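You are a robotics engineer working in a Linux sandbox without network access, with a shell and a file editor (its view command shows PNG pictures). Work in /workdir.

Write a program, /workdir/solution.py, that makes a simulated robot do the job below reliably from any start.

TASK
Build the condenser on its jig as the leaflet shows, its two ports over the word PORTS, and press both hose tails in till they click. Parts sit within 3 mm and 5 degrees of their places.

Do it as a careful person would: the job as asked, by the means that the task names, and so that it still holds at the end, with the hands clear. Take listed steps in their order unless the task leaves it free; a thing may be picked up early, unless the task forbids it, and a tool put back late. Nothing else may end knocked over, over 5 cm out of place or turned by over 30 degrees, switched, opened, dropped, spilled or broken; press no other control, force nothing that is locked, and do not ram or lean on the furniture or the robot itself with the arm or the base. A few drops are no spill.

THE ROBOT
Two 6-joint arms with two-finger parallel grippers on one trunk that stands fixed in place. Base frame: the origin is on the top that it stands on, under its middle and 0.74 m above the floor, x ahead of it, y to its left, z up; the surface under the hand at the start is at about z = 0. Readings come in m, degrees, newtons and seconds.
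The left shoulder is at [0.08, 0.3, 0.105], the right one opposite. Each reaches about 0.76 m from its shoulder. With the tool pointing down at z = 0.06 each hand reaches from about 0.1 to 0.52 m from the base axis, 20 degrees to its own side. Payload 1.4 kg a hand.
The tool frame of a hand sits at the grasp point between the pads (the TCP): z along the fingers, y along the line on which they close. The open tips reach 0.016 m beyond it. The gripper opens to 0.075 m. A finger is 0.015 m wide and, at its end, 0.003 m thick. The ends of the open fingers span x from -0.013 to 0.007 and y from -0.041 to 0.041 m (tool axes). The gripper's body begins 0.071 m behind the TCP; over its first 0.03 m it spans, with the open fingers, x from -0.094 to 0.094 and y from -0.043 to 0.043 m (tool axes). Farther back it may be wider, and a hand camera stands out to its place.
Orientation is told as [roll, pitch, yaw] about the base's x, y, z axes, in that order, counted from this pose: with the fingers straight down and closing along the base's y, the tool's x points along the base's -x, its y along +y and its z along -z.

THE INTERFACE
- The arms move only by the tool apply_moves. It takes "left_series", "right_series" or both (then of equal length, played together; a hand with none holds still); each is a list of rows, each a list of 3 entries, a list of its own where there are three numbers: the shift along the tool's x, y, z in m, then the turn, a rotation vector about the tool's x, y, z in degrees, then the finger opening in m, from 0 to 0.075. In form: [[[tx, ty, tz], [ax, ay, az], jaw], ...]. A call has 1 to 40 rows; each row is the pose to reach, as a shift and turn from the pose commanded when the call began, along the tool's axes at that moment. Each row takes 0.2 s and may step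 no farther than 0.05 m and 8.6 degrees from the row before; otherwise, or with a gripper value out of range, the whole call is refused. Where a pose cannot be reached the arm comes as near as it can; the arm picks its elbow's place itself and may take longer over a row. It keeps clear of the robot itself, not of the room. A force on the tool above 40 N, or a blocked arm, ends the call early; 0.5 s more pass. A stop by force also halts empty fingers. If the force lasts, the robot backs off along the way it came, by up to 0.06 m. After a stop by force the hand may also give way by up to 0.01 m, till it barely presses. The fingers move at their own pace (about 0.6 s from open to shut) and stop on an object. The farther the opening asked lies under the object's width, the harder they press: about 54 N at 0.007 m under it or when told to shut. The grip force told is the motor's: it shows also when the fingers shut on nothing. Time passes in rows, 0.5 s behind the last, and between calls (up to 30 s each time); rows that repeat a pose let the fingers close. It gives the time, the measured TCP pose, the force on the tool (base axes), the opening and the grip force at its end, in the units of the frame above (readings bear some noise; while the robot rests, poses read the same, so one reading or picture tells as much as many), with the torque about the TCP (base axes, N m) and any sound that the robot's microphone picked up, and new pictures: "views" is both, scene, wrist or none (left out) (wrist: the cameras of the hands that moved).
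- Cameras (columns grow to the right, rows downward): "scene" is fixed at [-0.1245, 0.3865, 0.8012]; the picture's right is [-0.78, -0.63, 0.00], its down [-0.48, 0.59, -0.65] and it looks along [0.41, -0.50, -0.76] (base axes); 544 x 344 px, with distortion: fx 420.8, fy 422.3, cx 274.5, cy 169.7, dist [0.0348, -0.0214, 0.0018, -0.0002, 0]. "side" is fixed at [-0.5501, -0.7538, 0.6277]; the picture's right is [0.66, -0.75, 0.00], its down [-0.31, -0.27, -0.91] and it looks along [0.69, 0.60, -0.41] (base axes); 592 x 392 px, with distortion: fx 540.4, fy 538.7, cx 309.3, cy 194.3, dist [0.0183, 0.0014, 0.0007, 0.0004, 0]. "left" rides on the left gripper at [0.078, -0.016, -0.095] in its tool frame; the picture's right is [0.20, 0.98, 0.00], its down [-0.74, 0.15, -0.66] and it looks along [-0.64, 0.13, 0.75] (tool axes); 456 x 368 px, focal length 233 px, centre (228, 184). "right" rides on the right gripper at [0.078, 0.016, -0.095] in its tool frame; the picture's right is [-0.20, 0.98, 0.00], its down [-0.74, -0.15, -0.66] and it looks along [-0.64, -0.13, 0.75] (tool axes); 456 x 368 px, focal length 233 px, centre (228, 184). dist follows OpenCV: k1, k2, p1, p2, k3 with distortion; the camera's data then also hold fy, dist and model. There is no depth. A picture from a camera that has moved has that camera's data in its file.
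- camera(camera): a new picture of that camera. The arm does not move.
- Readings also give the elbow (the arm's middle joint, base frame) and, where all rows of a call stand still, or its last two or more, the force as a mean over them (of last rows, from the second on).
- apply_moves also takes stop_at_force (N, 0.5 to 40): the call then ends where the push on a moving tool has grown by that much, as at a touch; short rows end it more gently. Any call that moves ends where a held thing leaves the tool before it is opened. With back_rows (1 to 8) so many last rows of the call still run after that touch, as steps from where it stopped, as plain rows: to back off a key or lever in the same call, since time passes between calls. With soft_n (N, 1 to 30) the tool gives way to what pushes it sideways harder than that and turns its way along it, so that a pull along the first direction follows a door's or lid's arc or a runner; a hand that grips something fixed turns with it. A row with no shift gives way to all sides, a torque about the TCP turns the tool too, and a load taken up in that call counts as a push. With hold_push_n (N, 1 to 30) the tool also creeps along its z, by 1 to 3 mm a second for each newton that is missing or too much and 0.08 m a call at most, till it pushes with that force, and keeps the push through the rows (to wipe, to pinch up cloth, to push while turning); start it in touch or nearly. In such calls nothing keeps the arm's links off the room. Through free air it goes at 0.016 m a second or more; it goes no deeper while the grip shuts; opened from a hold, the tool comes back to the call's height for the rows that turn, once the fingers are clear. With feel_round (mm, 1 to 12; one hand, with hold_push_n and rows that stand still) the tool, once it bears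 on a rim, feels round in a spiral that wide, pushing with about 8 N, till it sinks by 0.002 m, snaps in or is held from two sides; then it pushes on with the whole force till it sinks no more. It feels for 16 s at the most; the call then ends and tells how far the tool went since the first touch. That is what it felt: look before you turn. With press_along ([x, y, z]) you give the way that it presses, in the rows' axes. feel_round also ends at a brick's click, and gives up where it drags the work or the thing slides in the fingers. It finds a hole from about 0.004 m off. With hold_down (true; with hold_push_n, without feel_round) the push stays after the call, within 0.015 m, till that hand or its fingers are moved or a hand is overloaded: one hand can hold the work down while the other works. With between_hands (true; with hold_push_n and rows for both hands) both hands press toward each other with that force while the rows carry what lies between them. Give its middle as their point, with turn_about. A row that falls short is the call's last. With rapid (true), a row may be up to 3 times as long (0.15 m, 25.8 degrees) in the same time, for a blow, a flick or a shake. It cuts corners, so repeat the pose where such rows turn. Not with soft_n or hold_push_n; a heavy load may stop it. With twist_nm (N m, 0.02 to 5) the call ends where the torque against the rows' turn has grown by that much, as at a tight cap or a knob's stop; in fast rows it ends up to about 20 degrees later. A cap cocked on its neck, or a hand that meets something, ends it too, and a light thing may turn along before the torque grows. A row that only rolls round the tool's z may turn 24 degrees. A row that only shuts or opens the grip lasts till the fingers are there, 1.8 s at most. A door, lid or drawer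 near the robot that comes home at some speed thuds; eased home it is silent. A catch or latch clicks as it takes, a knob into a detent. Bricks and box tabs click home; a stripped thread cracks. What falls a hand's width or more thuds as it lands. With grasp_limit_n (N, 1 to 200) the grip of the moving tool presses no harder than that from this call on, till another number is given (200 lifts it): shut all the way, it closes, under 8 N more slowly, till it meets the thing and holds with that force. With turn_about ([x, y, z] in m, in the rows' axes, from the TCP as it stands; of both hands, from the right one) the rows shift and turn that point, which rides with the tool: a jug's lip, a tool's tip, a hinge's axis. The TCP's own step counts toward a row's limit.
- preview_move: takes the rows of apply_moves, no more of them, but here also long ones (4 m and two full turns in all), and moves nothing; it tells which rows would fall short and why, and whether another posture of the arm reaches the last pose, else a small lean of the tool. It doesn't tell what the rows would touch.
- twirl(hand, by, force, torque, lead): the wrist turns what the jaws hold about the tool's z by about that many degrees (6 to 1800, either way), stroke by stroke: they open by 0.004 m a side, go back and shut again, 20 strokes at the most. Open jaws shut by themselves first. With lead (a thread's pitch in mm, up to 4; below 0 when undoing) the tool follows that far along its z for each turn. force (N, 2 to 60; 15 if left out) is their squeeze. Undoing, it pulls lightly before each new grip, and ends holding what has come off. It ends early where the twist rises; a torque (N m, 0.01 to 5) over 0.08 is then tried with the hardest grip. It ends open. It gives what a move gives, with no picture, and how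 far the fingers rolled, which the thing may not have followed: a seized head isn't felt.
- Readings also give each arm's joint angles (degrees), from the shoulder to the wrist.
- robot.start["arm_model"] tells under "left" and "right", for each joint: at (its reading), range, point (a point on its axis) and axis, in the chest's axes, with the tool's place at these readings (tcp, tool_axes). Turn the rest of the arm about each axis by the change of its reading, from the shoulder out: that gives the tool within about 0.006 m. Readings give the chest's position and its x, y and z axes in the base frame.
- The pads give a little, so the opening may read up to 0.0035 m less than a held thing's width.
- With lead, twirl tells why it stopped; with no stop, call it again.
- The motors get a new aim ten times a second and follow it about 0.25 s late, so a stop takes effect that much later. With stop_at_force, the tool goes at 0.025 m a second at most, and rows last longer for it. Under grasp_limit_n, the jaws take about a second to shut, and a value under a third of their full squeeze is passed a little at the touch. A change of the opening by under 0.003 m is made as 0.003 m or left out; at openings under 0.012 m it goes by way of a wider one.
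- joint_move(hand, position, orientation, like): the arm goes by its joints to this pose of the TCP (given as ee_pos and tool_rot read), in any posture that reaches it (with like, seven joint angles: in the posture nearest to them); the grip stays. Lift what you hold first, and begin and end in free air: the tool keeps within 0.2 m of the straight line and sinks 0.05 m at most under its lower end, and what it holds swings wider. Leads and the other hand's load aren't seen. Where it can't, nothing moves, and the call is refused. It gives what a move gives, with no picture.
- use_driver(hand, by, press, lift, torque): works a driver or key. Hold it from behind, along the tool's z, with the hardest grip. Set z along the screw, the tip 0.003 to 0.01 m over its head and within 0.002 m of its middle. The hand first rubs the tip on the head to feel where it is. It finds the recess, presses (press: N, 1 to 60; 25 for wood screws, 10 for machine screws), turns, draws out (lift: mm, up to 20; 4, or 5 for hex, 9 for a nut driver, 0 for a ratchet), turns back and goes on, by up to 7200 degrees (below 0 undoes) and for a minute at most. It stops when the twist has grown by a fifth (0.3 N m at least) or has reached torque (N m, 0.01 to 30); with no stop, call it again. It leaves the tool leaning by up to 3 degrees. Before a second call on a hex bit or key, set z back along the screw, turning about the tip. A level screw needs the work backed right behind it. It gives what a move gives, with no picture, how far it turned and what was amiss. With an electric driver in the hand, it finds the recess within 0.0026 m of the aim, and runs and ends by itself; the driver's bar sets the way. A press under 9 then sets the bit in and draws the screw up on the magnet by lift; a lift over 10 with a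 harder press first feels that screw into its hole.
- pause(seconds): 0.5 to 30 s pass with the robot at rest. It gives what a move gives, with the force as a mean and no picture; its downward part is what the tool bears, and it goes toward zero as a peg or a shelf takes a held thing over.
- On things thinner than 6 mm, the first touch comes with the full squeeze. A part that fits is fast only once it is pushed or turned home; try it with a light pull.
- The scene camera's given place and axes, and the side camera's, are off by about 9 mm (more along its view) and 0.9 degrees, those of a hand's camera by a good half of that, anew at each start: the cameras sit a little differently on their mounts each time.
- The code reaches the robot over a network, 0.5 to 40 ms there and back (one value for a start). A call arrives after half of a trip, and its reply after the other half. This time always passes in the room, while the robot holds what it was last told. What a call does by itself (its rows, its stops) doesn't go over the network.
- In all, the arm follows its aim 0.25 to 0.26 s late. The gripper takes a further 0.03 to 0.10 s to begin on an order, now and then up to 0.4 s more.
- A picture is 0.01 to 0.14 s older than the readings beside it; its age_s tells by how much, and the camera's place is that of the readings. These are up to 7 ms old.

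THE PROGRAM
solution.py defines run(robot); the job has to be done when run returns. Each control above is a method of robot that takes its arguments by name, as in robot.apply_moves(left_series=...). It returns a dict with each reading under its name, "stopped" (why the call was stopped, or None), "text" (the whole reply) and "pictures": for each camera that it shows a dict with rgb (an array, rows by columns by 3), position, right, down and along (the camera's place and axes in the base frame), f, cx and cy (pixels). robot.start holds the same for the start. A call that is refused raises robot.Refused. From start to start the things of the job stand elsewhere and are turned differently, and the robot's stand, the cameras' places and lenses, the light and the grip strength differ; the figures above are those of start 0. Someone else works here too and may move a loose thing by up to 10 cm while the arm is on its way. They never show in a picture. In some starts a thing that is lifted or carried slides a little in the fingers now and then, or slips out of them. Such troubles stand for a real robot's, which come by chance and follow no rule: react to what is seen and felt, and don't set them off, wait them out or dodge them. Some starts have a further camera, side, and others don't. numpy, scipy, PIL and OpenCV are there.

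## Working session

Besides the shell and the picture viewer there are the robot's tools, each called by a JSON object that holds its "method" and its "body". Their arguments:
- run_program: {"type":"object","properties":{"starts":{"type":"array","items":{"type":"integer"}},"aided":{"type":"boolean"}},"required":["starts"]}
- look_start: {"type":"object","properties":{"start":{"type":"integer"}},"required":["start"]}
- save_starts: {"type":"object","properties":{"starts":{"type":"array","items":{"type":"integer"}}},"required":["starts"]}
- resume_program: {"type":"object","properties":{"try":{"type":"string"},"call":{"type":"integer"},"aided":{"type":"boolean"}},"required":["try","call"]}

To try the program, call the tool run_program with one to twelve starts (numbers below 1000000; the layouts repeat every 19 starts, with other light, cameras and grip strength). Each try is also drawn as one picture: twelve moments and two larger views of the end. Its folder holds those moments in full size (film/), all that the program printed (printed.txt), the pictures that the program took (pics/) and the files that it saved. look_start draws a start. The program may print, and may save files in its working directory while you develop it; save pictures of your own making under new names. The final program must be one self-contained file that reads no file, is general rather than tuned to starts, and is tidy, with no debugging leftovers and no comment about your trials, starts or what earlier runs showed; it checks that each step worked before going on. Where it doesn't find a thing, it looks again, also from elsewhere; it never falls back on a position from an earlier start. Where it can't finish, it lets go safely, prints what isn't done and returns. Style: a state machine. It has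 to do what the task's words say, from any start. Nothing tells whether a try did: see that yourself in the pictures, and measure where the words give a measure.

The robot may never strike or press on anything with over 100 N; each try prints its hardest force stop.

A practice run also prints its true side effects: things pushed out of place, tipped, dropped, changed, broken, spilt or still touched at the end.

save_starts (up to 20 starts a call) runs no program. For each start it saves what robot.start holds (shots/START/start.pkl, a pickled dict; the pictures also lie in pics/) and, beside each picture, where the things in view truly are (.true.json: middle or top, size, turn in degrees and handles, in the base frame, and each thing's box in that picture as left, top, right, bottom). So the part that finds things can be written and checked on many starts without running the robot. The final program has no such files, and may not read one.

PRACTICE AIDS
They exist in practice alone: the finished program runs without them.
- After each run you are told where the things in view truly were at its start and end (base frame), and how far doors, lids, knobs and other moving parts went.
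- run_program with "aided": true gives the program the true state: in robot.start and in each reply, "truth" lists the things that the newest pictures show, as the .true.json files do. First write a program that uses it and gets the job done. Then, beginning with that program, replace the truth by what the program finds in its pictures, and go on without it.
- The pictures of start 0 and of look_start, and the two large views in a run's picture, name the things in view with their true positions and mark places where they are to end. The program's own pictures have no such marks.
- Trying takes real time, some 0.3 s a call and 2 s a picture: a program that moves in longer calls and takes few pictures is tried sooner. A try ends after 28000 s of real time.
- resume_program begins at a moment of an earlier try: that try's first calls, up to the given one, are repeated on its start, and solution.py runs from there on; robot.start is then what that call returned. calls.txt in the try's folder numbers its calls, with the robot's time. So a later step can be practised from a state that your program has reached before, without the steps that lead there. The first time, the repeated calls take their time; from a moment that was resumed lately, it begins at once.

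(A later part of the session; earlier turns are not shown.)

View /workdir/runs/030_start4/film.png

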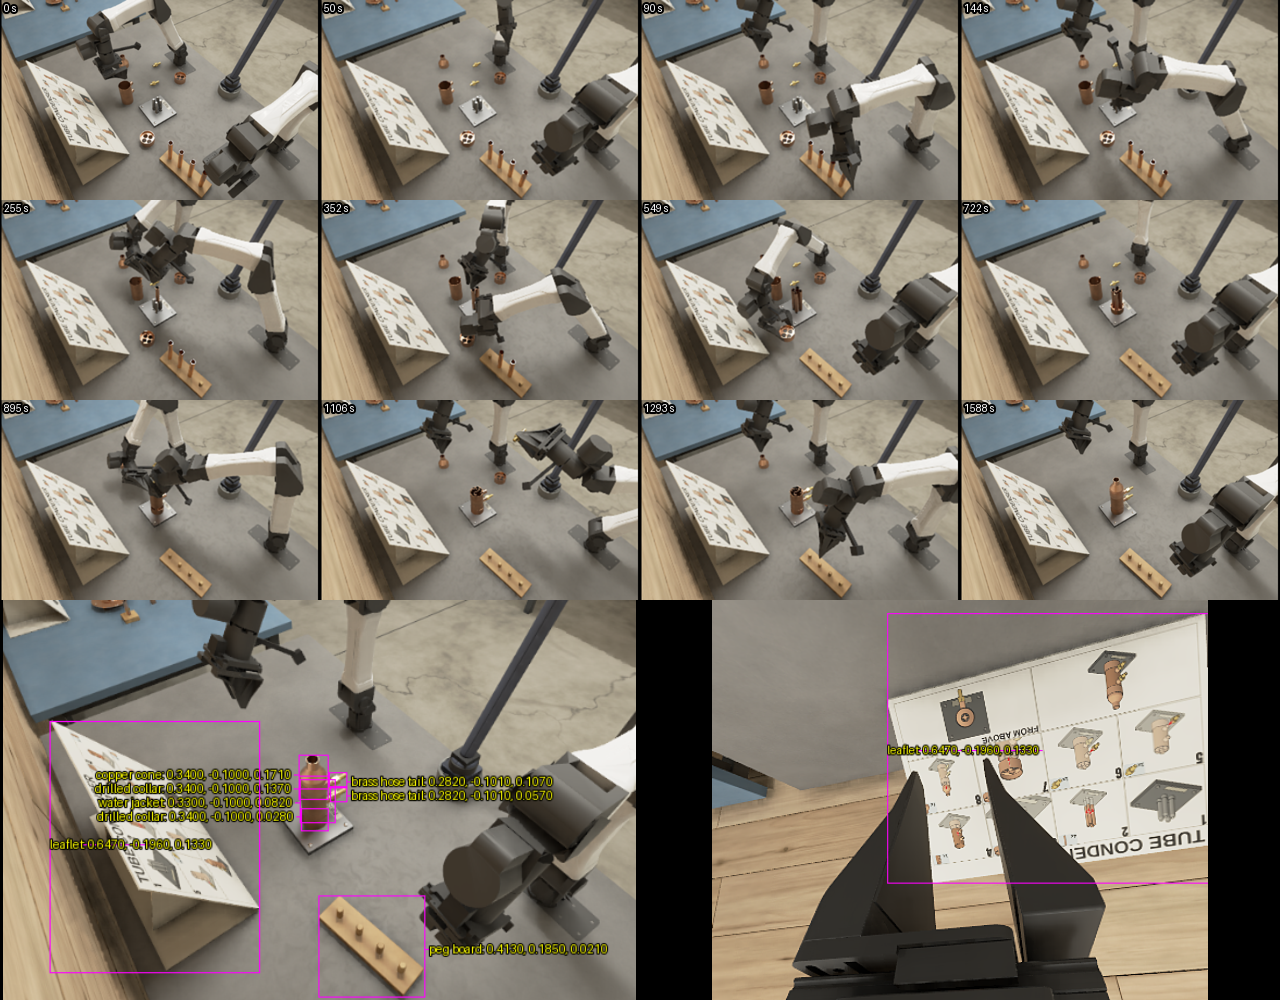

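```bash
cd /workdir && sed -n '54,84p;262,272p;490,506p;520,612p' runs/030_start4/log.txt | grep -v route | cut -c1-170
```

```text
> insert 85 246
  fall 0
  grip 0.5 [0.16 0.02 0.28 0.05 1.22 -0.02] 
  held ([0.5 155] [0.68 119]) (0.42) [-0.53 0.04 0.34 -0.64 -1.86 -0.47] 
  miss [0.12 0.3 80.44 1.51 1.35 0]
  grip 0.49 [0.69 0.11 -0.22 0.07 2.64 -0.04] MOVED
  held ([0.49 153] [0.67 118]) (0.4) [-1.19 0.13 0.64 -0.6 -2.54 -0.4] 
  miss [0.84 0.86 70.31 -0.03 0.15 0]
  grip 0.49 [1.26 -0.04 -0.75 0.08 2.51 -0.16] 
  held ([0.52 153] [0.57 117]) (0.41) [0.32 0.02 -0.26 -0.01 -0.07 0] 
  miss [0.98 -2.08 61.37 -0.24 -0.18 0]
  grip 0.5 [0.9 0 -0.46 0.11 2.5 -0.11] 
  held ([0.52 155] [0.66 115]) (0.41) [0.22 0.03 -0.35 -0.01 -0.05 0] 
  miss [-1.07 -0.09 64.7 0.12 0.16 0]
  grip 0.5 [0.66 0.05 -0.08 0.1 2.61 -0.08] MOVED
  held ([0.51 153] [0.59 115]) (0.41) [-1.04 0.11 0.5 -0.46 -2.52 -0.3] 
  miss [-0.76 0.18 62.83 -0.23 0.02 0]
  stir 53 0.98 -> [0.73 -0.18 54.36 0.29 0.12 0] [-0.8 0.4 -0.7]
  stir 42.36 1 -> [0.13 0.04 42.62 0.35 0.23 0] [0.7 -2.1 0.9]
  stir 30.62 1 -> [0.15 0.31 30.72 0.29 0.11 0] [0.4 -0.7 0.2]
  stir 18.72 1 -> [-0.78 -0.3 19.35 -0.05 0.11 0] [0.9 -1.8 -0.5]
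  stir 7.35 1 -> [-0.73 0.11 7.31 0.16 0.13 0] [0.6 0 -0.5]
  stir -1 1 -> [-1.06 0.37 0.69 0.16 0.14 0] [0.6 -0.4 1.5]
> release 118 313
  withdraw [0 0 1] 56 25
> verify 120 317
  in seat ((0.51 0) (0.39 6))
  seated 0.51 [-0.22 -0.48 0.11 -0.08 0.17 0]
> choose 124 325
> choose 332 882
> choose 332 882
the jacket right (80 40) 0.8 True
> reach 332 884
  seen [0.05 251] [4.61 2.96 0.68 -0.01 0.07 -1.92]
** trouble: the jacket is not where it was
> recover 337 898
  withdraw [-0.71 -0.71 0] 0 58
the upper collar left (20 35) 5.5 True
> reach 578 1566
  seen [0.49 375] [2.84 2.7 0.24 -0.35 0.33 0.18]
  seen [0.38 322] [-1.53 -1.33 -1.92 0.29 -0.09 -0.07]
  seen [0.48 286] [-0.16 -0.37 0.28 0.85 -0.11 -0.07]
> take 592 1592
  width 56.9
> bring 594 1596
  grip 0.45 [0.98 0.55 -2.26 0.05 0.81 -0.1] 
  place 1.7
** trouble: the collar has slipped out of the fingers
> recover 596 1604
  withdraw [-0.71 -0.71 0] 0 58
> study 650 1719
standing leaflet (0.39)
standing board (0.54)
pegs (0.07 0.07 0.07 0.06)
standing cone (0.53 0.14)
standing collar (0.13 0.13 0.12)
fallen collar ((0.44 [196.43 -38.08 28.67] [-0.27 -0.96 0]) (0.51 [196.43 -38.03 28.98] [-0.27 -0.96 0]) (0.51 [196.44 -38.02 28.98] [-0.27 -0.96 0]) (0.51 [196.44 -38.02
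  in seat ((0.11 -2) (0.06 4) (0.07 13) (0.07 17) (0.04 24))
found ((board 0.64) (cone 0.62) (collar 0.53))
> choose 650 1752
the upper collar right (23 -38) 3.2 True
> reach 650 1752
  seen [0.48 439] [1.49 0.64 3.09 0.16 -0.03 -0.06]
  seen [0.56 426] [1.34 0.43 0.32 -0.09 -0.02 -0.91]
  seen [0.65 584] [-1.07 -0.71 0.15 0.24 -0.02 0.91]
> take 663 1796
  width 57.2
> bring 665 1800
  grip 0.6 [0.42 -0.67 0.15 0.19 1 -0.19] 
  place 1.3
  grip 0.44 [0.52 -0.06 -0.26 0.47 1.31 0.01] 
> insert 671 1816
  fall 0
  grip 0.43 [0.63 0.03 -0.48 -0.79 1.25 1.48] 
  held ([0.43 571] [0.37 74]) (0.52 0.33 0.35 0.28 0.38 0 0.39 0.12 0.37) [-0.74 0.01 0.42 -2.03 -1.25 0.35] 
  miss [3.39 -0.59 32.56 0.95 -2.85 -1.35]
  grip 0.42 [-0.33 -0.21 0.3 0.99 -0.34 -1] 
  held ([0.44 570] [0.31 75]) (0.47 0.32 0.34 0.33 0.35 0 0.39 0.25 0.39) [-0.34 -0.28 0.23 1.05 -0.45 -0.79] 
  miss [0.92 -0.65 27.32 -0.48 -1.01 1.3]
  grip 0.43 [0.22 0.12 0.42 0.09 0.93 -0.48] 
  held ([0.45 561] [0.32 76]) (0.5 0.24 0.36 0.34 0.34 0 0.39 0.29 0.37) [0.16 0.05 0.35 0.35 0.71 -0.51] 
  miss [0.08 -0.46 29.16 0.05 0.41 0.7]
  grip 0.44 [-0.01 0.06 0.04 -0.62 0.12 0.47] 
  held ([0.45 560] [0.34 74]) (0.5 0.23 0.36 0.33 0.29 0 0.41 0.3 0.36) [-0.08 -0.07 0.05 -0.41 -0.02 0.63] 
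  miss [0.04 -0.57 28.58 -0.14 0.26 -0.72]
  stir 19 1 -> [0.52 1.36 17.32 0.42 -0.04 0.2] [0 -0.3 -0.7]
  grip 0.41 [0.34 0.43 -0.04 -0.52 0.59 -0.61] 
  held ([0.42 563] [0.32 160]) (0.48 0.32 0.36 0.38 0.29 0 0.43 0.3 0.41) [-0.1 0.07 -0.14 -0.23 -0.53 0.08] 
  miss [0.01 0.4 17.7 0.01 -0.4 -0.21]
  stir 7 0.98 -> [-1.08 0.64 7.7 -0.18 0.29 0.01] [0.5 1.3 -0.9]
  grip 0.44 [1.89 0.71 -1.83 0.89 2.79 -2.45] 
  held ([0.45 569] [0.24 162]) (0.49 0.43 0.38 0.35 0.35 0 0.47 0.48 0.46) [1.22 0.47 -1.99 0.82 1.06 -1.67] 
  miss [0.22 0.58 13.79 0.42 1.24 1.71]
  grip 0.42 [0.7 0.17 0.22 -0.8 1.93 0.28] 
  held ([0.44 569] [0.39 159]) (0.52 0.29 0.41 0.39 0.37 0 0.45 0.45 0.49) [0.09 -0.09 0.11 -0.44 0.33 0.49] 
  miss [-1.2 0.01 11.76 0.39 0.24 -0.87]
  stir 0 0.98 -> [-0.99 0.04 3.58 -0.17 0.33 0.25] [0.6 1.6 0.4]
  grip 0.45 [0.62 0.25 0.41 1.36 1.76 -2.24] 
  held ([0.46 569] [0.34 165]) (0.53 0.33 0.39 0.35 0.38 0 0.37 0.52 0.49) [0.22 0.2 0.11 0.72 0.57 -1.44] 
  miss [-0.83 0.57 10.94 0.57 0.57 1.6]
  grip 0.42 [-0.17 0 0.42 -0.05 -0.11 -0.58] 
  held ([0.44 568] [0.37 141]) (0.57 0.4 0.29 0.36 0.3 0 0.29 0.53 0.37) [-0.01 -0.02 0.09 0.14 -0.13 -0.27] 
  miss [0.43 -0.05 12.35 -0.28 -0.26 0.34]
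  stir 0 2.47 -> [-1.4 0.88 4.44 -0.1 0.63 0.2] [-1.3 -1.6 -1.2]
  grip 0.46 [-0.71 -0.05 1.83 0.18 0.04 -0.73] 
  held ([0.47 565] [0.38 145]) (0.55 0.44 0.34 0.37 0.39 0 0.33 0.46 0.33) [-0.73 -0.28 1.53 0.97 -0.34 -0.72] 
  miss [0 -0.11 8.84 -0.68 -0.24 0.99]
  grip 0.42 [-0.5 -0.09 -0.16 -0.64 -1.18 0.8] 
  held ([0.45 567] [0.37 160]) (0.55 0.37 0.33 0.35 0.33 0 0.36 0.36 0.39) [-0.37 -0.34 -0.08 -0.26 -0.76 1.18] 
  miss [-0.76 -0.67 10.02 -1.03 -0.69 -1.08]
  grip 0.43 [0.01 -0.11 0.41 0.59 0.52 -0.43] 
  held ([0.45 558] [0.43 144]) (0.51 0.34 0.27 0.27 0.34 0 0.3 0.59 0.32) [-0.12 -0.1 0.24 0.51 -0.06 -0.42] 
  miss [0.18 -0.18 10.89 -0.42 0.03 0.77]
  stir 0 2.97 -> [-0.63 -0.15 1.96 -0.05 0.32 0.19] [-1.4 0.2 -1.3]
  stir -1 1 -> [-0.87 -0.53 1.95 -0.34 0.44 -0.11] [0.1 -0.7 -0.2]
  grip 0.44 [-0.04 0.15 0.02 -1.64 0.1 1.8] 
  held ([0.46 478] [0.53 151]) (0.53 0.39 0.4 0.37 0.41 0 0.38 0.43 0.41) [0.36 -0.46 0.72 0.86 1.83 1.08] 
  miss [-1.81 -0.91 1.43 -0.86 2.7 -0.49]
> release 716 2078
  withdraw [0 0 1] 48 25
> verify 718 2087
  in seat ((0.43 1) (0.38 1))
  seated 0.43 [1.86 0.89 1.2 0.34 -2.13 0.91]
> choose 720 2092
> choose 720 2092
```

{"method": "run_program", "body": {"starts": [29,30,31,32,33,34,35,36,37,19,20,27]}}

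```text
start 29: the program ran to its end; ended at 1080 s after 563 calls; force stops 0; side effects: none; picture: runs/031_start29/film.png
truly, at the start (base frame, m): vapour tube middle [0.222, 0.206, 0.076], turned -62.0 degrees; vapour tube middle [0.244, 0.163, 0.076], turned -62.0 degrees; vapour tube middle [0.266, 0.121, 0.076], turned -62.0 degrees; vapour tube middle [0.288, 0.078, 0.076], turned -62.0 degrees; drilled collar middle [0.325, 0.332, 0.016], turned -6.0 degrees; drilled collar middle [0.13, -0.086, 0.016], turned 73.0 degrees; water jacket middle [0.425, -0.242, 0.053], turned -96.0 degrees; copper cone middle [0.397, -0.12, 0.033], turned 96.0 degrees; brass hose tail middle [0.189, -0.175, 0.01], turned -21.0 degrees; brass hose tail middle [0.269, -0.349, 0.01], turned 18.0 degrees; peg board middle [0.255, 0.142, 0.021], turned -62.0 degrees; leaflet middle [0.58, 0.054, 0.133], turned -81.0 degrees
truly, at the end (base frame, m): vapour tube middle [0.28, -0.04, 0.082], turned -33.0 degrees; vapour tube middle [0.301, -0.04, 0.082], turned -79.0 degrees; vapour tube middle [0.301, -0.06, 0.082], turned -146.0 degrees; vapour tube middle [0.28, -0.06, 0.082], turned -56.0 degrees; drilled collar middle [0.291, -0.05, 0.028], turned -90.0 degrees; drilled collar middle [0.291, -0.05, 0.137], turned -89.0 degrees; water jacket middle [0.281, -0.05, 0.082], turned -90.0 degrees; copper cone middle [0.29, -0.05, 0.171], turned 115.0 degrees; brass hose tail middle [0.232, -0.05, 0.057], turned -90.0 degrees; brass hose tail middle [0.232, -0.05, 0.107], turned 90.0 degrees; peg board middle [0.255, 0.142, 0.021], turned -62.0 degrees; leaflet middle [0.58, 0.054, 0.133], turned -81.0 degrees
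calls 563 seated 10 wall 1845

start 30: the program ran to its end; ended at 1217 s after 612 calls; force stops 0; side effects: none; picture: runs/031_start30/film.png
truly, at the start (base frame, m): vapour tube middle [0.343, 0.321, 0.076], turned -112.0 degrees; vapour tube middle [0.325, 0.277, 0.076], turned -112.0 degrees; vapour tube middle [0.307, 0.232, 0.076], turned -107.0 degrees; vapour tube middle [0.29, 0.188, 0.076], turned -112.0 degrees; drilled collar middle [0.454, 0.057, 0.016], turned 36.0 degrees; drilled collar middle [0.183, 0.237, 0.016], turned 117.0 degrees; water jacket middle [0.359, -0.196, 0.053], turned -46.0 degrees; copper cone middle [0.293, -0.32, 0.033], turned 32.0 degrees; brass hose tail middle [0.245, -0.148, 0.01], turned 36.0 degrees; brass hose tail middle [0.191, -0.218, 0.01], turned 13.0 degrees; peg board middle [0.316, 0.254, 0.021], turned -112.0 degrees; leaflet middle [0.644, -0.03, 0.133], turned -92.0 degrees
truly, at the end (base frame, m): vapour tube middle [0.33, -0.01, 0.082], turned 169.0 degrees; vapour tube middle [0.351, 0.01, 0.082], turned -146.0 degrees; vapour tube middle [0.33, 0.01, 0.082], turned -56.0 degrees; vapour tube middle [0.35, -0.01, 0.082], turned -178.0 degrees; drilled collar middle [0.34, 0.0, 0.028], turned -90.0 degrees; drilled collar middle [0.34, 0.0, 0.137], turned -89.0 degrees; water jacket middle [0.33, -0.001, 0.082], turned -90.0 degrees; copper cone middle [0.34, 0.0, 0.171], turned 51.0 degrees; brass hose tail middle [0.282, -0.001, 0.057], turned 90.0 degrees; brass hose tail middle [0.282, -0.001, 0.107], turned 90.0 degrees; peg board middle [0.316, 0.254, 0.021], turned -112.0 degrees; leaflet middle [0.644, -0.03, 0.133], turned -92.0 degrees
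calls 612 seated 10 wall 2085

start 31: the program ran to its end; ended at 1436 s after 715 calls; force stops 0; side effects: none; picture: runs/031_start31/film.png
truly, at the start (base frame, m): vapour tube middle [0.384, 0.172, 0.076], turned -65.0 degrees; vapour tube middle [0.404, 0.129, 0.076], turned -65.0 degrees; vapour tube middle [0.424, 0.085, 0.076], turned -65.0 degrees; vapour tube middle [0.444, 0.042, 0.076], turned -65.0 degrees; drilled collar middle [0.167, 0.048, 0.016], turned 22.0 degrees; drilled collar middle [0.24, 0.298, 0.016], turned 0.0 degrees; water jacket middle [0.42, -0.235, 0.053], turned -72.0 degrees; copper cone middle [0.298, -0.347, 0.033], turned -98.0 degrees; brass hose tail middle [0.087, -0.076, 0.01], turned 21.0 degrees; brass hose tail middle [0.28, -0.164, 0.01], turned -6.0 degrees; peg board middle [0.414, 0.107, 0.021], turned -65.0 degrees; leaflet middle [0.599, -0.05, 0.133], turned -90.0 degrees
truly, at the end (base frame, m): vapour tube middle [0.28, -0.06, 0.082], turned -56.0 degrees; vapour tube middle [0.28, -0.04, 0.082], turned -11.0 degrees; vapour tube middle [0.301, -0.04, 0.082], turned -56.0 degrees; vapour tube middle [0.301, -0.06, 0.082], turned -146.0 degrees; drilled collar middle [0.291, -0.05, 0.137], turned -177.0 degrees; drilled collar middle [0.29, -0.05, 0.028], turned -91.0 degrees; water jacket middle [0.28, -0.049, 0.082], turned -92.0 degrees; copper cone middle [0.291, -0.05, 0.171], turned 22.0 degrees; brass hose tail middle [0.232, -0.048, 0.107], turned -92.0 degrees; brass hose tail middle [0.232, -0.048, 0.057], turned -92.0 degrees; peg board middle [0.412, 0.106, 0.021], turned -65.0 degrees; leaflet middle [0.599, -0.05, 0.133], turned -90.0 degrees
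calls 715 seated 10 wall 2383

start 32: the program ran to its end; ended at 1358 s after 643 calls; force stops 0; side effects: none; picture: runs/031_start32/film.png
truly, at the start (base frame, m): vapour tube middle [0.379, 0.248, 0.076], turned -123.0 degrees; vapour tube middle [0.354, 0.207, 0.076], turned -122.0 degrees; vapour tube middle [0.328, 0.167, 0.076], turned -122.0 degrees; vapour tube middle [0.302, 0.126, 0.076], turned -122.0 degrees; drilled collar middle [0.465, 0.348, 0.016], turned -62.0 degrees; drilled collar middle [0.155, 0.235, 0.016], turned -166.0 degrees; water jacket middle [0.363, -0.202, 0.053], turned -68.0 degrees; copper cone middle [0.484, -0.271, 0.033], turned 45.0 degrees; brass hose tail middle [0.136, -0.21, 0.01], turned 22.0 degrees; brass hose tail middle [0.329, -0.322, 0.01], turned 27.0 degrees; peg board middle [0.341, 0.187, 0.021], turned -122.0 degrees; leaflet middle [0.542, 0.056, 0.133], turned -93.0 degrees
truly, at the end (base frame, m): vapour tube middle [0.28, -0.04, 0.082], turned -168.0 degrees; vapour tube middle [0.301, -0.04, 0.082], turned -101.0 degrees; vapour tube middle [0.301, -0.06, 0.082], turned -147.0 degrees; vapour tube middle [0.28, -0.06, 0.082], turned -124.0 degrees; drilled collar middle [0.291, -0.05, 0.137], turned 0.0 degrees; drilled collar middle [0.29, -0.05, 0.028], turned 1.0 degrees; water jacket middle [0.281, -0.05, 0.082], turned -89.0 degrees; copper cone middle [0.291, -0.05, 0.171], turned 94.0 degrees; brass hose tail middle [0.232, -0.052, 0.107], turned 91.0 degrees; brass hose tail middle [0.232, -0.052, 0.057], turned -88.0 degrees; peg board middle [0.34, 0.186, 0.021], turned -122.0 degrees; leaflet middle [0.542, 0.056, 0.133], turned -93.0 degrees
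calls 643 seated 10 wall 2329

start 33: the program ran to its end; ended at 1256 s after 653 calls; force stops 0; side effects: none; picture: runs/031_start33/film.png
truly, at the start (base frame, m): vapour tube middle [0.397, 0.157, 0.076], turned -56.0 degrees; vapour tube middle [0.424, 0.117, 0.076], turned -56.0 degrees; vapour tube middle [0.451, 0.078, 0.076], turned -56.0 degrees; vapour tube middle [0.477, 0.038, 0.076], turned -56.0 degrees; drilled collar middle [0.121, -0.042, 0.016], turned 95.0 degrees; drilled collar middle [0.274, 0.075, 0.016], turned 14.0 degrees; water jacket middle [0.432, -0.218, 0.053], turned -43.0 degrees; copper cone middle [0.178, -0.144, 0.033], turned 6.0 degrees; brass hose tail middle [0.289, -0.223, 0.01], turned -10.0 degrees; brass hose tail middle [0.156, -0.322, 0.01], turned -41.0 degrees; peg board middle [0.437, 0.098, 0.021], turned -56.0 degrees; leaflet middle [0.645, -0.097, 0.133], turned -87.0 degrees
truly, at the end (base frame, m): vapour tube middle [0.33, -0.11, 0.082], turned -56.0 degrees; vapour tube middle [0.33, -0.09, 0.082], turned -11.0 degrees; vapour tube middle [0.351, -0.09, 0.082], turned -11.0 degrees; vapour tube middle [0.351, -0.11, 0.082], turned -101.0 degrees; drilled collar middle [0.341, -0.1, 0.028], turned 0.0 degrees; drilled collar middle [0.341, -0.1, 0.137], turned -1.0 degrees; water jacket middle [0.331, -0.1, 0.082], turned -90.0 degrees; copper cone middle [0.34, -0.1, 0.171], turned 26.0 degrees; brass hose tail middle [0.282, -0.1, 0.057], turned -90.0 degrees; brass hose tail middle [0.282, -0.1, 0.107], turned 90.0 degrees; peg board middle [0.436, 0.096, 0.021], turned -56.0 degrees; leaflet middle [0.645, -0.097, 0.133], turned -87.0 degrees
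calls 653 seated 10 wall 2111

start 34: the program ran to its end; ended at 1418 s after 733 calls; force stops 0; side effects: none; picture: runs/031_start34/film.png
truly, at the start (base frame, m): vapour tube middle [0.358, 0.14, 0.076], turned -79.0 degrees; vapour tube middle [0.367, 0.093, 0.076], turned -79.0 degrees; vapour tube middle [0.376, 0.046, 0.076], turned -79.0 degrees; vapour tube middle [0.385, -0.001, 0.076], turned -79.0 degrees; drilled collar middle [0.195, -0.121, 0.016], turned -60.0 degrees; drilled collar middle [0.54, 0.053, 0.016], turned 105.0 degrees; water jacket middle [0.369, -0.299, 0.053], turned -67.0 degrees; copper cone middle [0.231, -0.246, 0.033], turned -71.0 degrees; brass hose tail middle [0.284, -0.309, 0.01], turned -7.0 degrees; brass hose tail middle [0.146, -0.371, 0.01], turned -22.0 degrees; leaflet middle [0.608, -0.284, 0.133], turned -106.0 degrees; peg board middle [0.371, 0.069, 0.021], turned -79.0 degrees
truly, at the end (base frame, m): vapour tube middle [0.33, -0.14, 0.082], turned -58.0 degrees; vapour tube middle [0.351, -0.14, 0.082], turned -101.0 degrees; vapour tube middle [0.351, -0.16, 0.082], turned -147.0 degrees; vapour tube middle [0.33, -0.16, 0.082], turned -123.0 degrees; drilled collar middle [0.34, -0.15, 0.028], turned -90.0 degrees; drilled collar middle [0.341, -0.15, 0.137], turned 91.0 degrees; water jacket middle [0.331, -0.149, 0.082], turned -90.0 degrees; copper cone middle [0.341, -0.15, 0.171], turned -26.0 degrees; brass hose tail middle [0.282, -0.149, 0.057], turned 90.0 degrees; brass hose tail middle [0.282, -0.149, 0.107], turned -90.0 degrees; leaflet middle [0.608, -0.284, 0.133], turned -106.0 degrees; peg board middle [0.371, 0.069, 0.021], turned -79.0 degrees
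calls 733 seated 10 wall 2578

start 35: the program ran to its end; ended at 1149 s after 600 calls; force stops 0; side effects: none; picture: runs/031_start35/film.png
truly, at the start (base frame, m): vapour tube middle [0.47, 0.217, 0.076], turned -79.0 degrees; vapour tube middle [0.479, 0.17, 0.076], turned -79.0 degrees; vapour tube middle [0.489, 0.123, 0.076], turned -79.0 degrees; vapour tube middle [0.498, 0.076, 0.076], turned -79.0 degrees; drilled collar middle [0.201, 0.01, 0.016], turned -95.0 degrees; drilled collar middle [0.376, 0.225, 0.016], turned 51.0 degrees; water jacket middle [0.405, -0.195, 0.053], turned -61.0 degrees; copper cone middle [0.348, -0.328, 0.033], turned 139.0 degrees; brass hose tail middle [0.198, -0.113, 0.01], turned 15.0 degrees; brass hose tail middle [0.299, -0.137, 0.01], turned 2.0 degrees; peg board middle [0.484, 0.147, 0.021], turned -79.0 degrees; leaflet middle [0.657, -0.011, 0.133], turned -91.0 degrees
truly, at the end (base frame, m): vapour tube middle [0.33, -0.01, 0.082], turned -78.0 degrees; vapour tube middle [0.351, -0.01, 0.082], turned -34.0 degrees; vapour tube middle [0.33, 0.01, 0.082], turned -101.0 degrees; vapour tube middle [0.351, 0.01, 0.082], turned -79.0 degrees; drilled collar middle [0.341, 0.0, 0.137], turned 90.0 degrees; drilled collar middle [0.341, 0.0, 0.028], turned 0.0 degrees; water jacket middle [0.331, 0.0, 0.082], turned -90.0 degrees; copper cone middle [0.34, 0.0, 0.171], turned -169.0 degrees; brass hose tail middle [0.282, 0.0, 0.107], turned 90.0 degrees; brass hose tail middle [0.282, 0.0, 0.057], turned 90.0 degrees; peg board middle [0.483, 0.147, 0.021], turned -79.0 degrees; leaflet middle [0.657, -0.011, 0.133], turned -91.0 degrees
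calls 600 seated 10 wall 1997

start 36: the program ran to its end; ended at 1404 s after 671 calls; force stops 0; side effects: none; picture: runs/031_start36/film.png
truly, at the start (base frame, m): vapour tube middle [0.419, 0.275, 0.076], turned -109.0 degrees; vapour tube middle [0.403, 0.23, 0.076], turned -109.0 degrees; vapour tube middle [0.387, 0.184, 0.076], turned -109.0 degrees; vapour tube middle [0.372, 0.139, 0.076], turned -109.0 degrees; drilled collar middle [0.214, 0.141, 0.016], turned -177.0 degrees; drilled collar middle [0.209, 0.223, 0.016], turned -180.0 degrees; water jacket middle [0.401, -0.177, 0.053], turned -75.0 degrees; copper cone middle [0.092, -0.03, 0.033], turned 169.0 degrees; brass hose tail middle [0.143, -0.218, 0.01], turned 16.0 degrees; brass hose tail middle [0.248, -0.249, 0.01], turned 22.0 degrees; peg board middle [0.395, 0.207, 0.021], turned -109.0 degrees; leaflet middle [0.586, -0.083, 0.133], turned -92.0 degrees
truly, at the end (base frame, m): vapour tube middle [0.28, -0.06, 0.082], turned 147.0 degrees; vapour tube middle [0.301, -0.04, 0.082], turned -146.0 degrees; vapour tube middle [0.28, -0.04, 0.082], turned -56.0 degrees; vapour tube middle [0.301, -0.06, 0.082], turned -169.0 degrees; drilled collar middle [0.29, -0.05, 0.137], turned -177.0 degrees; drilled collar middle [0.29, -0.05, 0.028], turned -90.0 degrees; water jacket middle [0.281, -0.05, 0.082], turned -90.0 degrees; copper cone middle [0.29, -0.05, 0.171], turned 140.0 degrees; brass hose tail middle [0.232, -0.05, 0.107], turned -90.0 degrees; brass hose tail middle [0.232, -0.05, 0.057], turned 90.0 degrees; peg board middle [0.394, 0.207, 0.021], turned -109.0 degrees; leaflet middle [0.586, -0.083, 0.133], turned -92.0 degrees
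calls 670 seated 10 wall 2381

start 37: the program ran to its end; ended at 1143 s after 562 calls; force stops 0; side effects: none; picture: runs/031_start37/film.png
truly, at the start (base frame, m): vapour tube middle [0.354, 0.264, 0.076], turned -84.0 degrees; vapour tube middle [0.359, 0.217, 0.076], turned -84.0 degrees; vapour tube middle [0.365, 0.169, 0.076], turned -84.0 degrees; vapour tube middle [0.37, 0.121, 0.076], turned -84.0 degrees; drilled collar middle [0.489, 0.204, 0.016], turned -60.0 degrees; drilled collar middle [0.182, 0.374, 0.016], turned -37.0 degrees; water jacket middle [0.351, -0.17, 0.053], turned -45.0 degrees; copper cone middle [0.175, -0.061, 0.033], turned -51.0 degrees; brass hose tail middle [0.251, -0.141, 0.01], turned -10.0 degrees; brass hose tail middle [0.266, -0.287, 0.01], turned 14.0 degrees; peg board middle [0.362, 0.193, 0.021], turned -84.0 degrees; leaflet middle [0.559, -0.081, 0.133], turned -91.0 degrees
truly, at the end (base frame, m): vapour tube middle [0.351, 0.01, 0.082], turned -123.0 degrees; vapour tube middle [0.33, 0.01, 0.082], turned -169.0 degrees; vapour tube middle [0.351, -0.01, 0.082], turned -33.0 degrees; vapour tube middle [0.33, -0.01, 0.082], turned -56.0 degrees; drilled collar middle [0.34, 0.0, 0.028], turned -90.0 degrees; drilled collar middle [0.341, 0.0, 0.137], turned -179.0 degrees; water jacket middle [0.331, 0.0, 0.082], turned -91.0 degrees; copper cone middle [0.341, 0.0, 0.171], turned -20.0 degrees; brass hose tail middle [0.282, 0.0, 0.107], turned 89.0 degrees; peg board middle [0.362, 0.193, 0.021], turned -83.0 degrees; leaflet middle [0.559, -0.081, 0.133], turned -91.0 degrees
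calls 562 seated 10 wall 2008

start 19: the program ran to its end; ended at 1219 s after 618 calls; force stops 0; side effects: none; picture: runs/031_start19/film.png
truly, at the start (base frame, m): vapour tube middle [0.326, 0.166, 0.076], turned -77.0 degrees; vapour tube middle [0.337, 0.119, 0.076], turned -77.0 degrees; vapour tube middle [0.348, 0.072, 0.076], turned -77.0 degrees; vapour tube middle [0.359, 0.026, 0.076], turned -77.0 degrees; drilled collar middle [0.373, -0.068, 0.016], turned 119.0 degrees; drilled collar middle [0.098, 0.101, 0.016], turned -172.0 degrees; water jacket middle [0.286, -0.241, 0.053], turned -86.0 degrees; copper cone middle [0.106, -0.096, 0.033], turned 105.0 degrees; brass hose tail middle [0.154, -0.169, 0.01], turned 27.0 degrees; brass hose tail middle [0.165, -0.301, 0.01], turned -33.0 degrees; peg board middle [0.342, 0.096, 0.021], turned -77.0 degrees; leaflet middle [0.551, -0.027, 0.133], turned -90.0 degrees
truly, at the end (base frame, m): vapour tube middle [0.23, -0.04, 0.082], turned -33.0 degrees; vapour tube middle [0.25, -0.04, 0.082], turned -88.0 degrees; vapour tube middle [0.25, -0.06, 0.082], turned -143.0 degrees; vapour tube middle [0.23, -0.061, 0.082], turned -79.0 degrees; drilled collar middle [0.24, -0.05, 0.137], turned 2.0 degrees; drilled collar middle [0.24, -0.05, 0.028], turned 1.0 degrees; water jacket middle [0.23, -0.051, 0.082], turned -85.0 degrees; copper cone middle [0.24, -0.05, 0.171], turned 113.0 degrees; brass hose tail middle [0.182, -0.055, 0.057], turned 95.0 degrees; brass hose tail middle [0.182, -0.055, 0.107], turned 95.0 degrees; peg board middle [0.342, 0.095, 0.021], turned -76.0 degrees; leaflet middle [0.551, -0.027, 0.133], turned -90.0 degrees
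calls 618 seated 10 wall 2111

start 20: the program ran to its end; ended at 1138 s after 572 calls; force stops 0; side effects: none; picture: runs/031_start20/film.png
truly, at the start (base frame, m): vapour tube middle [0.294, 0.161, 0.076], turned -98.0 degrees; vapour tube middle [0.288, 0.114, 0.076], turned -98.0 degrees; vapour tube middle [0.281, 0.066, 0.076], turned -98.0 degrees; vapour tube middle [0.274, 0.019, 0.076], turned -98.0 degrees; drilled collar middle [0.476, 0.252, 0.016], turned -44.0 degrees; drilled collar middle [0.472, 0.142, 0.016], turned -154.0 degrees; water jacket middle [0.446, -0.202, 0.053], turned -90.0 degrees; copper cone middle [0.342, -0.245, 0.033], turned -156.0 degrees; brass hose tail middle [0.245, -0.168, 0.01], turned 29.0 degrees; brass hose tail middle [0.17, -0.34, 0.01], turned -21.0 degrees; peg board middle [0.284, 0.09, 0.021], turned -98.0 degrees; leaflet middle [0.642, -0.052, 0.133], turned -86.0 degrees
truly, at the end (base frame, m): vapour tube middle [0.33, -0.09, 0.082], turned -79.0 degrees; vapour tube middle [0.35, -0.09, 0.082], turned -88.0 degrees; vapour tube middle [0.35, -0.11, 0.082], turned 178.0 degrees; drilled collar middle [0.341, -0.1, 0.137], turned -90.0 degrees; drilled collar middle [0.341, -0.1, 0.028], turned 180.0 degrees; water jacket middle [0.331, -0.1, 0.082], turned -90.0 degrees; copper cone middle [0.341, -0.1, 0.171], turned -135.0 degrees; brass hose tail middle [0.282, -0.1, 0.057], turned 90.0 degrees; brass hose tail middle [0.282, -0.1, 0.107], turned 90.0 degrees; peg board middle [0.284, 0.089, 0.021], turned -98.0 degrees; leaflet middle [0.642, -0.052, 0.133], turned -86.0 degrees
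calls 572 seated 10 wall 1896

start 27: the program ran to its end; ended at 1392 s after 706 calls; force stops 0; side effects: none; picture: runs/031_start27/film.png
truly, at the start (base frame, m): vapour tube middle [0.321, 0.214, 0.076], turned -54.0 degrees; vapour tube middle [0.349, 0.175, 0.076], turned -54.0 degrees; vapour tube middle [0.378, 0.136, 0.076], turned -54.0 degrees; vapour tube middle [0.406, 0.098, 0.076], turned -54.0 degrees; drilled collar middle [0.206, -0.091, 0.016], turned -35.0 degrees; drilled collar middle [0.458, 0.003, 0.016], turned 167.0 degrees; water jacket middle [0.366, -0.284, 0.053], turned -44.0 degrees; copper cone middle [0.468, -0.143, 0.033], turned -61.0 degrees; brass hose tail middle [0.243, -0.228, 0.01], turned 21.0 degrees; brass hose tail middle [0.21, -0.351, 0.01], turned 26.0 degrees; peg board middle [0.364, 0.156, 0.021], turned -54.0 degrees; leaflet middle [0.647, -0.149, 0.133], turned -88.0 degrees
truly, at the end (base frame, m): vapour tube middle [0.33, -0.11, 0.082], turned -56.0 degrees; vapour tube middle [0.33, -0.09, 0.082], turned -27.0 degrees; vapour tube middle [0.351, -0.09, 0.082], turned -34.0 degrees; vapour tube middle [0.35, -0.11, 0.082], turned -141.0 degrees; drilled collar middle [0.341, -0.1, 0.028], turned 0.0 degrees; drilled collar middle [0.341, -0.1, 0.137], turned -180.0 degrees; water jacket middle [0.331, -0.1, 0.082], turned -90.0 degrees; copper cone middle [0.341, -0.1, 0.171], turned -62.0 degrees; brass hose tail middle [0.282, -0.1, 0.107], turned -90.0 degrees; brass hose tail middle [0.282, -0.1, 0.057], turned 90.0 degrees; peg board middle [0.363, 0.155, 0.021], turned -54.0 degrees; leaflet middle [0.647, -0.149, 0.133], turned -88.0 degrees
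calls 706 seated 10 wall 2259
```

```bash
cd /workdir; for s in 29 30 31 32 33 34 35 36 37 19 20 27; do echo "== $s: $(grep -E '^\*\*|!!|Error|put down' runs/031_start$s/log.txt | cut -c1-140 | tr '\n' ';')  aside: $(grep aside runs/031_start$s/log.txt | awk '{printf "%s ",$2}') push: $(grep -E 'push.*True' runs/031_start$s/log.txt | awk '{printf "%s ",$2}') moved $(grep -c MOVED runs/031_start$s/log.txt)"; done; sed -n '/^the lower hose tail/,$p' runs/031_start19/log.txt | grep -v -E "route|grip" | cut -c1-190 | head -120
```

```text
== 29:   aside: 1.06 -0.19 0.12  push: 21 24  moved 1
== 30: ** trouble: a tube has slid in the fingers;  put down [0.22 -0.13 0.01] [-0.92 0.4 0] 1.82 0;  aside: 0.22 -0.42  push: 21 24  moved 3
== 31: ** trouble: a tube has slid in the fingers;** trouble: the upper collar does not go down;** trouble: the cone has slipped out of the fingers;  aside: 0.26 0.05  push: 21 24  moved 4
== 32: ** trouble: a tube has slid in the fingers;** trouble: the tube is not where it was;  put down [0.31 -0.36 0.01] [-0.1 0.99 0] 1.79 0;** trouble: the right arm cannot reach;  aside: -0.2 -13.8  push: 21 27  moved 5
== 33:   put down [0.27 -0.45 0.01] [0.38 0.92 0] 1.91 0;!! drive 500 stopped in row 4 (right hand): the arm was blocked; the commanded pose is now the measured one time_s: 978.2 left_ee_pos: [0.24;  put down [0.19 0.17 0] [0 0 1] 2.02 0;  aside: 0.97 0.17 1.52 -0.5  push: 21 27  moved 2
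== 34: ** trouble: a tube has slid in the fingers;  put down [0.28 -0.43 0] [0 0 1] 3.22 0;  put down [0.24 0.05 0.01] [1 -0.06 0] 1.76 0;** trouble: the upper collar does not go in;  aside: 0.72 0.06 0.53  push: 24 24  moved 8
== 35:   aside: 0.18 0.06  push: 24 24  moved 1
== 36: ** trouble: a tube has slid in the fingers;** trouble: a move was refused: row 1 steps farther than a row can; nothing moved;** trouble: there is no room to put the tube down;** trouble: there is no room to put the tube down;** trouble: there is no room to put the tube down;** trouble: the left arm cannot reach;  put down [0.27 0.25 0] [0 0 1] 2.9 0;  put down [0.26 -0.2 0.01] [-0.5 0.87 0] 1.87 0;  aside: 1.12 0.17 0.43  push: 24 21  moved 4
== 37:   aside: 1.1 0.86 0.07 -0.31  push: 24 21  moved 3
== 19:   put down [0.34 -0.39 0.01] [0.43 0.91 0] 1.75 0;  aside: 1.32 1.04 0.3 -3.65 1.71 0.84 -3.56 1.23  push: 24 24  moved 6
== 20:   put down [0.33 -0.41 0.01] [0.47 0.88 0] 2.07 0;  aside: 0.91 0.39 0.01  push: 24 24  moved 1
== 27: !! drive 432 stopped in row 4 (right hand): the arm was blocked; the commanded pose is now the measured one time_s: 833.6 left_ee_pos: [0.22;  put down [0.19 0.02 0.01] [-0.86 -0.52 0] 1.74 0;** trouble: the collar is not where it was;  aside: 1.63 0.26 0.14  push: 21 24  moved 8
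the lower hose tail right (7 -65) 4.4 True
> reach 382 1301
  seen [0.5 123] [1.56 0.41 1.59 0.04 -0.03 0.1]
  seen [0.54 147] [-0.89 0.41 1.12 0.03 -0.03 -0.15]
  seen [0.6 172] [-0.48 -0.39 0.32 0.07 0.03 -0.13]
> take 396 1324
  width 20.5
> bring 398 1329
  place 2.1
> insert 404 1350
  fall 0
  held ([0.48 150] [0.31 104]) (0.44 0.15 0 0.51 0.43 0.45 0.47) [-0.5 -0.19 0.73 0.56 -0.14 -0.68] [0.26 -0.39 -0.33 -0.13 -0.06 -0.58]
  miss [9.21 3.01 29.55 -0.86 -0.44 0]
  held ([0.44 150] [0.37 108]) (0.44 0.17 0 0.55 0.41 0.41 0.47) [-0.19 0.05 -0.06 0.06 -0.4 0.03] [0.43 -0.55 -0.35 -0.17 -0.07 -0.54]
  miss [0.8 0.96 18.63 0.79 0.01 0]
  held ([0.45 150] [0.35 108]) (0.45 0.52 0 0.63 0.6 0.45 0.47) [0.29 0.08 -0.42 -0.06 0.07 0.01] [0.54 -0.68 -0.47 -0.26 -0.09 -0.61]
  miss [-0.47 -0.8 15.91 -0.24 -0.02 0]
  stir 4.3 0.98 -> [-0.76 1.47 5.2 -0.32 -0.07 0] [-0.1 0.7 -1.4]
> press 417 1403
  stir 0 1 -> [-0.2 0.51 1.42 0.03 -0.23 0] [-0.9 -0.7 0]
  push 6 [-6.3 0.3 0.1] [-0.57 0.87 -1.04 0.43 0.05 0] False
  push 9 [-8.9 1 -0.2] [-1.66 1.23 -2.67 0.47 0.39 0] False
  push 12 [-10.8 0.6 -0.2] [-2.38 1.61 -3.67 0.62 0.35 0] False
  push 15 [-13.4 2.2 -2.4] [-3.23 2.09 -4.68 0.69 0.47 0] False
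  push 18 [-14.5 1.4 -2.4] [-3.15 2.23 -5.61 0.89 0.57 0] False
  push 21 [-17.3 0.1 -2.8] [-3.26 2.69 -6.24 1.11 0.63 0] False
  push 24 [-21.5 0.1 -2.6] [-3.41 3.29 -8.21 1.61 0.83 0] True
> straighten 426 1439
  held ([0.49 145] [0.38 77]) (0.46 0.38 0 0.7 0.46 0.45 0.43) [0.54 -0.01 -0.03 -0.28 1.54 0.53] [0.55 -0.52 0.07 -0.37 0.64 2.01]
  miss [-0.8 -0.65 0.5 1.1 -0.63 0]
  aside 1.32
  held ([0.48 145] [0.36 80]) (0.45 0.12 0 0.7 0.38 0.46 0.47) [-0.3 -0.17 0.38 0.2 -0.06 0.05] [0.34 -0.42 0.59 -0.14 0.7 1.46]
  miss [-0.22 -0.5 0.65 1.65 -0.54 0]
  aside 1.04
  held ([0.48 145] [0.34 82]) (0.45 0.1 0 0 0.42 0.47 0.48) [0.01 -0.03 -0.02 0.06 0.05 0.03] [0.31 -0.27 0.6 0.03 0.61 0.51]
  miss [-0.13 -0.4 0.72 1.7 -0.61 0]
  aside 0.3
> release 434 1470
  withdraw [-0.46 -0.67 0.57] 64 25
> verify 436 1478
  in seat ((0.38 1) (0.34 1))
  seated 0.38 [-0.51 0.61 -0.91 0.71 -0.21 -1.04]
> choose 438 1481
> choose 438 1481
the upper hose tail right (7 -120) 1.9 False
> reach 438 1483
  seen [0.52 130] [-1.09 2.1 2.91 -0.01 0.01 0.36]
  seen [0.55 172] [0.96 -0.15 0.8 -0.08 -0.05 0.1]
> take 446 1507
  width 20.8
> put_down 448 1511
  put down [0.34 -0.39 0.01] [0.43 0.91 0] 1.75 0
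  withdraw [0 0 1] 48 25
> choose 457 1546
the upper hose tail right (7 65) 1.8 True
> reach 457 1549
  seen [0.6 84] [-2.41 -4.48 -0.13 -0.02 -0.01 -0.2]
  seen [0.59 124] [0.71 0.2 0.19 -0.04 -0.02 0.06]
  seen [0.52 189] [0.2 0.18 0.33 -0.22 0.03 0.05]
> take 466 1569
  width 20.8
> bring 468 1574
  place 0.6
> insert 475 1598
  fall 0
  held ([0.4 164] [0.31 69]) (0.52 0.35 0.42 0.34 0.29 0.5 0.54 0.4) [0.56 0.1 -0.7 1.11 -0.23 0.74] [0.44 -0.6 0.78 0.38 0.02 -0.85]
  miss [6.07 3.03 30.34 -1.79 -1.64 0]
  held ([0.4 167] [0.41 62]) (0.51 0.31 0.44 0.35 0.31 0.48 0.49 0.39) [-0.09 -0.04 0.01 0.27 0.11 0.16] [0.54 -0.66 0.84 0.3 -0.04 -0.96]
  miss [0.21 0.46 20.3 -0.05 0.07 0]
  held ([0.4 167] [0.49 57]) (0.51 0.31 0.39 0.35 0.31 0.52 0.49 0.38) [0.12 0.02 -0.17 -0.07 -0.1 0] [0.62 -0.69 0.88 0.27 -0.06 -0.92]
  miss [-0.61 0.68 14.75 0.17 -0.06 0]
  stir 4.3 0.98 -> [-0.01 -0.46 6.52 -0.35 0.07 0] [-1.2 -0.3 -1.1]
> press 490 1649
  stir 0 1 -> [-0.16 -0.35 1.93 -0.33 -0.37 0] [-1.2 0.4 0.4]
  push 6 [-5 -0.1 -0.1] [-2.89 0.47 -2.25 -0.36 0.65 0] False
  push 9 [-7.4 0.5 -0.5] [-3.03 0.79 -2.67 -0.23 0.73 0] False
  push 12 [-8.8 0.7 -0.6] [-3.26 1.1 -3.6 -0.04 0.83 0] False
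  push 15 [-12.5 1.3 -0.2] [-3.71 1.59 -4.32 0.13 0.95 0] False
  push 18 [-15.3 0.3 0] [-3.66 1.81 -4.96 0.25 1.13 0] False
  push 21 [-17 0.5 1.6] [-4.19 2 -5.77 0.41 1.25 0] False
  push 24 [-20.4 0.3 1.4] [-5.01 2.81 -7.54 0.87 1.58 0] True
> straighten 499 1685
  held ([0.45 88] [0.06 84]) (0.52 0.44 0.44 0.41 0.29 0.51 0.34 0.34) [1.64 0.07 -1.66 0.77 1.66 -0.01] [0.58 -0.68 1.25 0.42 1.04 -0.4]
  miss [5.17 -4.47 2.19 -1.85 -1.33 0]
  aside -3.65
  held ([0.4 106] [0.05 65]) (0.51 0.33 0.29 0.32 0.29 0.51 0.42 0.07) [2.01 0.35 -1.7 -0.35 1.07 -0.35] [-0.05 -0.57 1.36 0.58 1.51 3.35]
  miss [2.74 -2.36 1.61 -1.91 0.28 0]
  aside 1.71
  held ([0.39 115] [0.45 43]) (0.5 0.21 0.2 0.26 0.2 0.56 0.38 0.14) [5.38 1.17 -4.86 -2.18 1.05 -0.86] [-0.39 -0.09 1.78 -0.07 1.66 1.71]
  miss [-0.72 -0.49 0.84 -2.27 0.46 0]
  aside 0.84
  held ([0.46 79] [0.05 75]) (0.52 0.34 0.29 0.36 0.34 0.51 0.45 0.12) [3.5 0.38 -3.24 0.37 2.44 -0.13] [-0.51 -0.06 1.69 -0.3 1.64 2.21]
  miss [6.44 -5.09 2.89 -1.97 -1.47 0]
  aside -3.56
  held ([0.41 96] [0.05 77]) (0.51 0.39 0.36 0.44 0.36 0.49 0.46 0.06) [1.48 0.3 -0.66 -0.33 -1.02 -0.22] [-0.47 -0.33 1.41 0.1 1.64 6.34]
  miss [5.83 -4.5 1.84 -2.27 -2.41 0]
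  aside 1.23
> release 514 1795
  withdraw [-0.4 -0.45 0.8] 48 25
> verify 516 1799
  in seat ((0.36 1) (0.32 1))
  seated 0.36 [-1.6 1.31 -1.63 -0.96 -1.11 -1.17]
> choose 518 1804
> choose 518 1804
the upper collar right (22 -33) 2.9 True
> reach 518 1807
  seen [0.45 356] [-0.58 1.05 4 0 -0.09 0.25]
  seen [0.45 431] [0.14 -0.16 0.33 -0.03 -0.19 0.03]
  seen [0.36 568] [-0.07 1 -1.57 0 0.16 0.15]
> take 528 1832
  width 57.5
> bring 530 1836
  place 1.3
> insert 535 1863
  fall 0
  held ([0.47 579] [0.3 75]) (0.48 0.26 0.37 0.28 0.34 0 0.39 0 0.13) [-0.4 -0.21 0.27 0.5 0.26 0.94] 
  miss [3.75 -1.45 31.25 -0.76 -0.46 -0.4]
  held ([0.48 583] [0.29 75]) (0.53 0.36 0.36 0.28 0.4 0 0.39 0 0.19) [0.02 -0.04 0.06 0.21 0.13 -0.03] 
  miss [-0.82 -1.21 29.43 -0.26 0.21 0.17]
  stir 19 1 -> [-0.13 0.8 17.97 0.18 -0.04 -0.1] [0.4 0.8 -1]
```

```bash
cd /workdir && ls runs/031_start19/fit | grep jpg | sed -n '/^049/,/^052/p' | tr '\n' ' '; cat mont.py; sed -n '/^the upper hose tail/,/^the upper collar/p' runs/031_start32/log.txt | grep -v -E "route" | cut -c1-190 | tail -32
```

```text
import sys, cv2, numpy as np
def mont(files, out, cols, scale=1.0, label=True):
    ims=[]
    for f in files:
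        im=cv2.imread(f) if isinstance(f,str) else f
        if scale!=1: im=cv2.resize(im,None,fx=scale,fy=scale,interpolation=cv2.INTER_CUBIC if scale>1 else cv2.INTER_AREA)
        if label and isinstance(f,str): cv2.putText(im,f[-26:],(3,14),0,0.45,(0,255,255),1)
        ims.append(im)
    h=max(i.shape[0] for i in ims); w=max(i.shape[1] for i in ims)
    rows=(len(ims)+cols-1)//cols
    M=np.zeros((rows*h,cols*w,3),np.uint8)
    for k,i in enumerate(ims):
        M[k//cols*h:k//cols*h+i.shape[0],k%cols*w:k%cols*w+i.shape[1]]=i
    cv2.imwrite(out,M)
if __name__=='__main__':
    mont(sys.argv[4:],sys.argv[1],int(sys.argv[2]),float(sys.argv[3]))
  held ([0.39 148] [0.4 81]) (0.41 0.21 0.22 0.19 0.21 0.36 0.48 0.31) [-0.04 0 0.03 0.28 -0.1 0.27] [0.81 -0.03 1.44 0.32 0.07 -1.88]
  miss [-0.92 -1.08 14.75 0.14 -0.16 0]
  stir 4.3 0.98 -> [4.38 -1.25 11.91 -1.3 -1.24 0] [-2.8 -1.3 0.4]
  grip 0.33 [0.02 -0.04 -0.25 0.34 0.44 0.1] 
  held ([0.38 148] [0.39 77]) (0.39 0.21 0.19 0.2 0.2 0.36 0.5 0.39) [0.27 0.05 -0.33 0.09 -0.02 0.15] [0.68 0.21 1.64 0.23 0.16 -2.22]
  miss [-0.39 1.76 14.94 -0.11 0.09 0]
  stir 4.3 2.47 -> [0.2 -0.76 4.92 -0.33 0.15 0] [-1.1 1.5 -0.1]
> press 522 1949
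  stir 0 1 -> [-0.31 -2.25 1.99 -0.8 -0.2 0] [-1.9 -0.9 -0.2]
  push 6 [-7.1 0.6 1.3] [-2.82 1.39 -2.24 -1.13 0.63 0] False
  push 9 [-9.7 1.4 1.6] [-3.08 1.83 -2.79 -1.26 0.93 0] False
  push 12 [-11 0.5 0.3] [-3.35 2.11 -3.7 -1.16 0.84 0] False
  push 15 [-13 0.4 0.6] [-3.58 2.5 -4.54 -0.99 0.96 0] False
  push 18 [-15.7 1.7 -0.4] [-4.11 2.93 -5.1 -0.79 1.06 0] False
  push 21 [-17.9 0.3 0.9] [-4.66 3.4 -6.05 -0.56 1.2 0] False
  push 24 [-19.8 1.4 0.5] [-4.86 3.79 -6.67 -0.46 1.2 0] False
  push 27 [-25.1 -0.5 1.3] [-5.59 5.02 -8.47 0.26 1.1 0] True
> straighten 532 1980
  grip 0.24 [-16.02 -2.46 15.04 2.08 -13.17 0.74] MOVED
  held ([0.3 99] [0.07 127]) (0.39 0.18 0.19 0.27 0.22 0.44 0.36 0.23) [2.64 0.28 -2.15 -0.6 1.07 -1.02] [1.13 0.78 1.25 -0.6 1.05 -2.04]
  miss [7.88 -10.35 7.07 -10.79 -6.28 0]
  aside -13.8
** trouble: the right arm cannot reach
> recover 534 1990
> release 534 1990
  withdraw [-0.42 -0.67 0.62] 40 25
> verify 536 2000
  in seat ((0.34 2) (0.31 2) (0.09 13))
  seated 0.34 [-1.91 -2.28 -0.53 -0.34 -0.9 1.63]
> choose 538 2005
> choose 538 2005
the upper collar left (20 35) 4.3 True
```

```bash
cd /workdir && ls runs/031_start19/fit | grep jpg | tail -22 | tr '\n' ' '; python3 mont.py v/a.png 1 0.75 runs/031_start19/fit/048*.jpg runs/031_start19/fit/0501*.jpg runs/031_start32/fit/0534*.jpg; python3 -c "
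import cv2; print(cv2.imread('/workdir/v/a.png').shape)"
```

```text
0510_062.jpg 0513_063.jpg 0518_064.jpg 0518_065.jpg 0538_066.jpg 0542_067.jpg 0546_068.jpg 0549_069.jpg 0553_070.jpg 0556_071.jpg 0560_072.jpg 0564_073.jpg 0564_074.jpg 0584_075.jpg 0589_076.jpg 0592_077.jpg 0595_078.jpg 0598_079.jpg 0604_080.jpg 0610_081.jpg 0616_082.jpg 0616_083.jpg (2208, 1368, 3)
```

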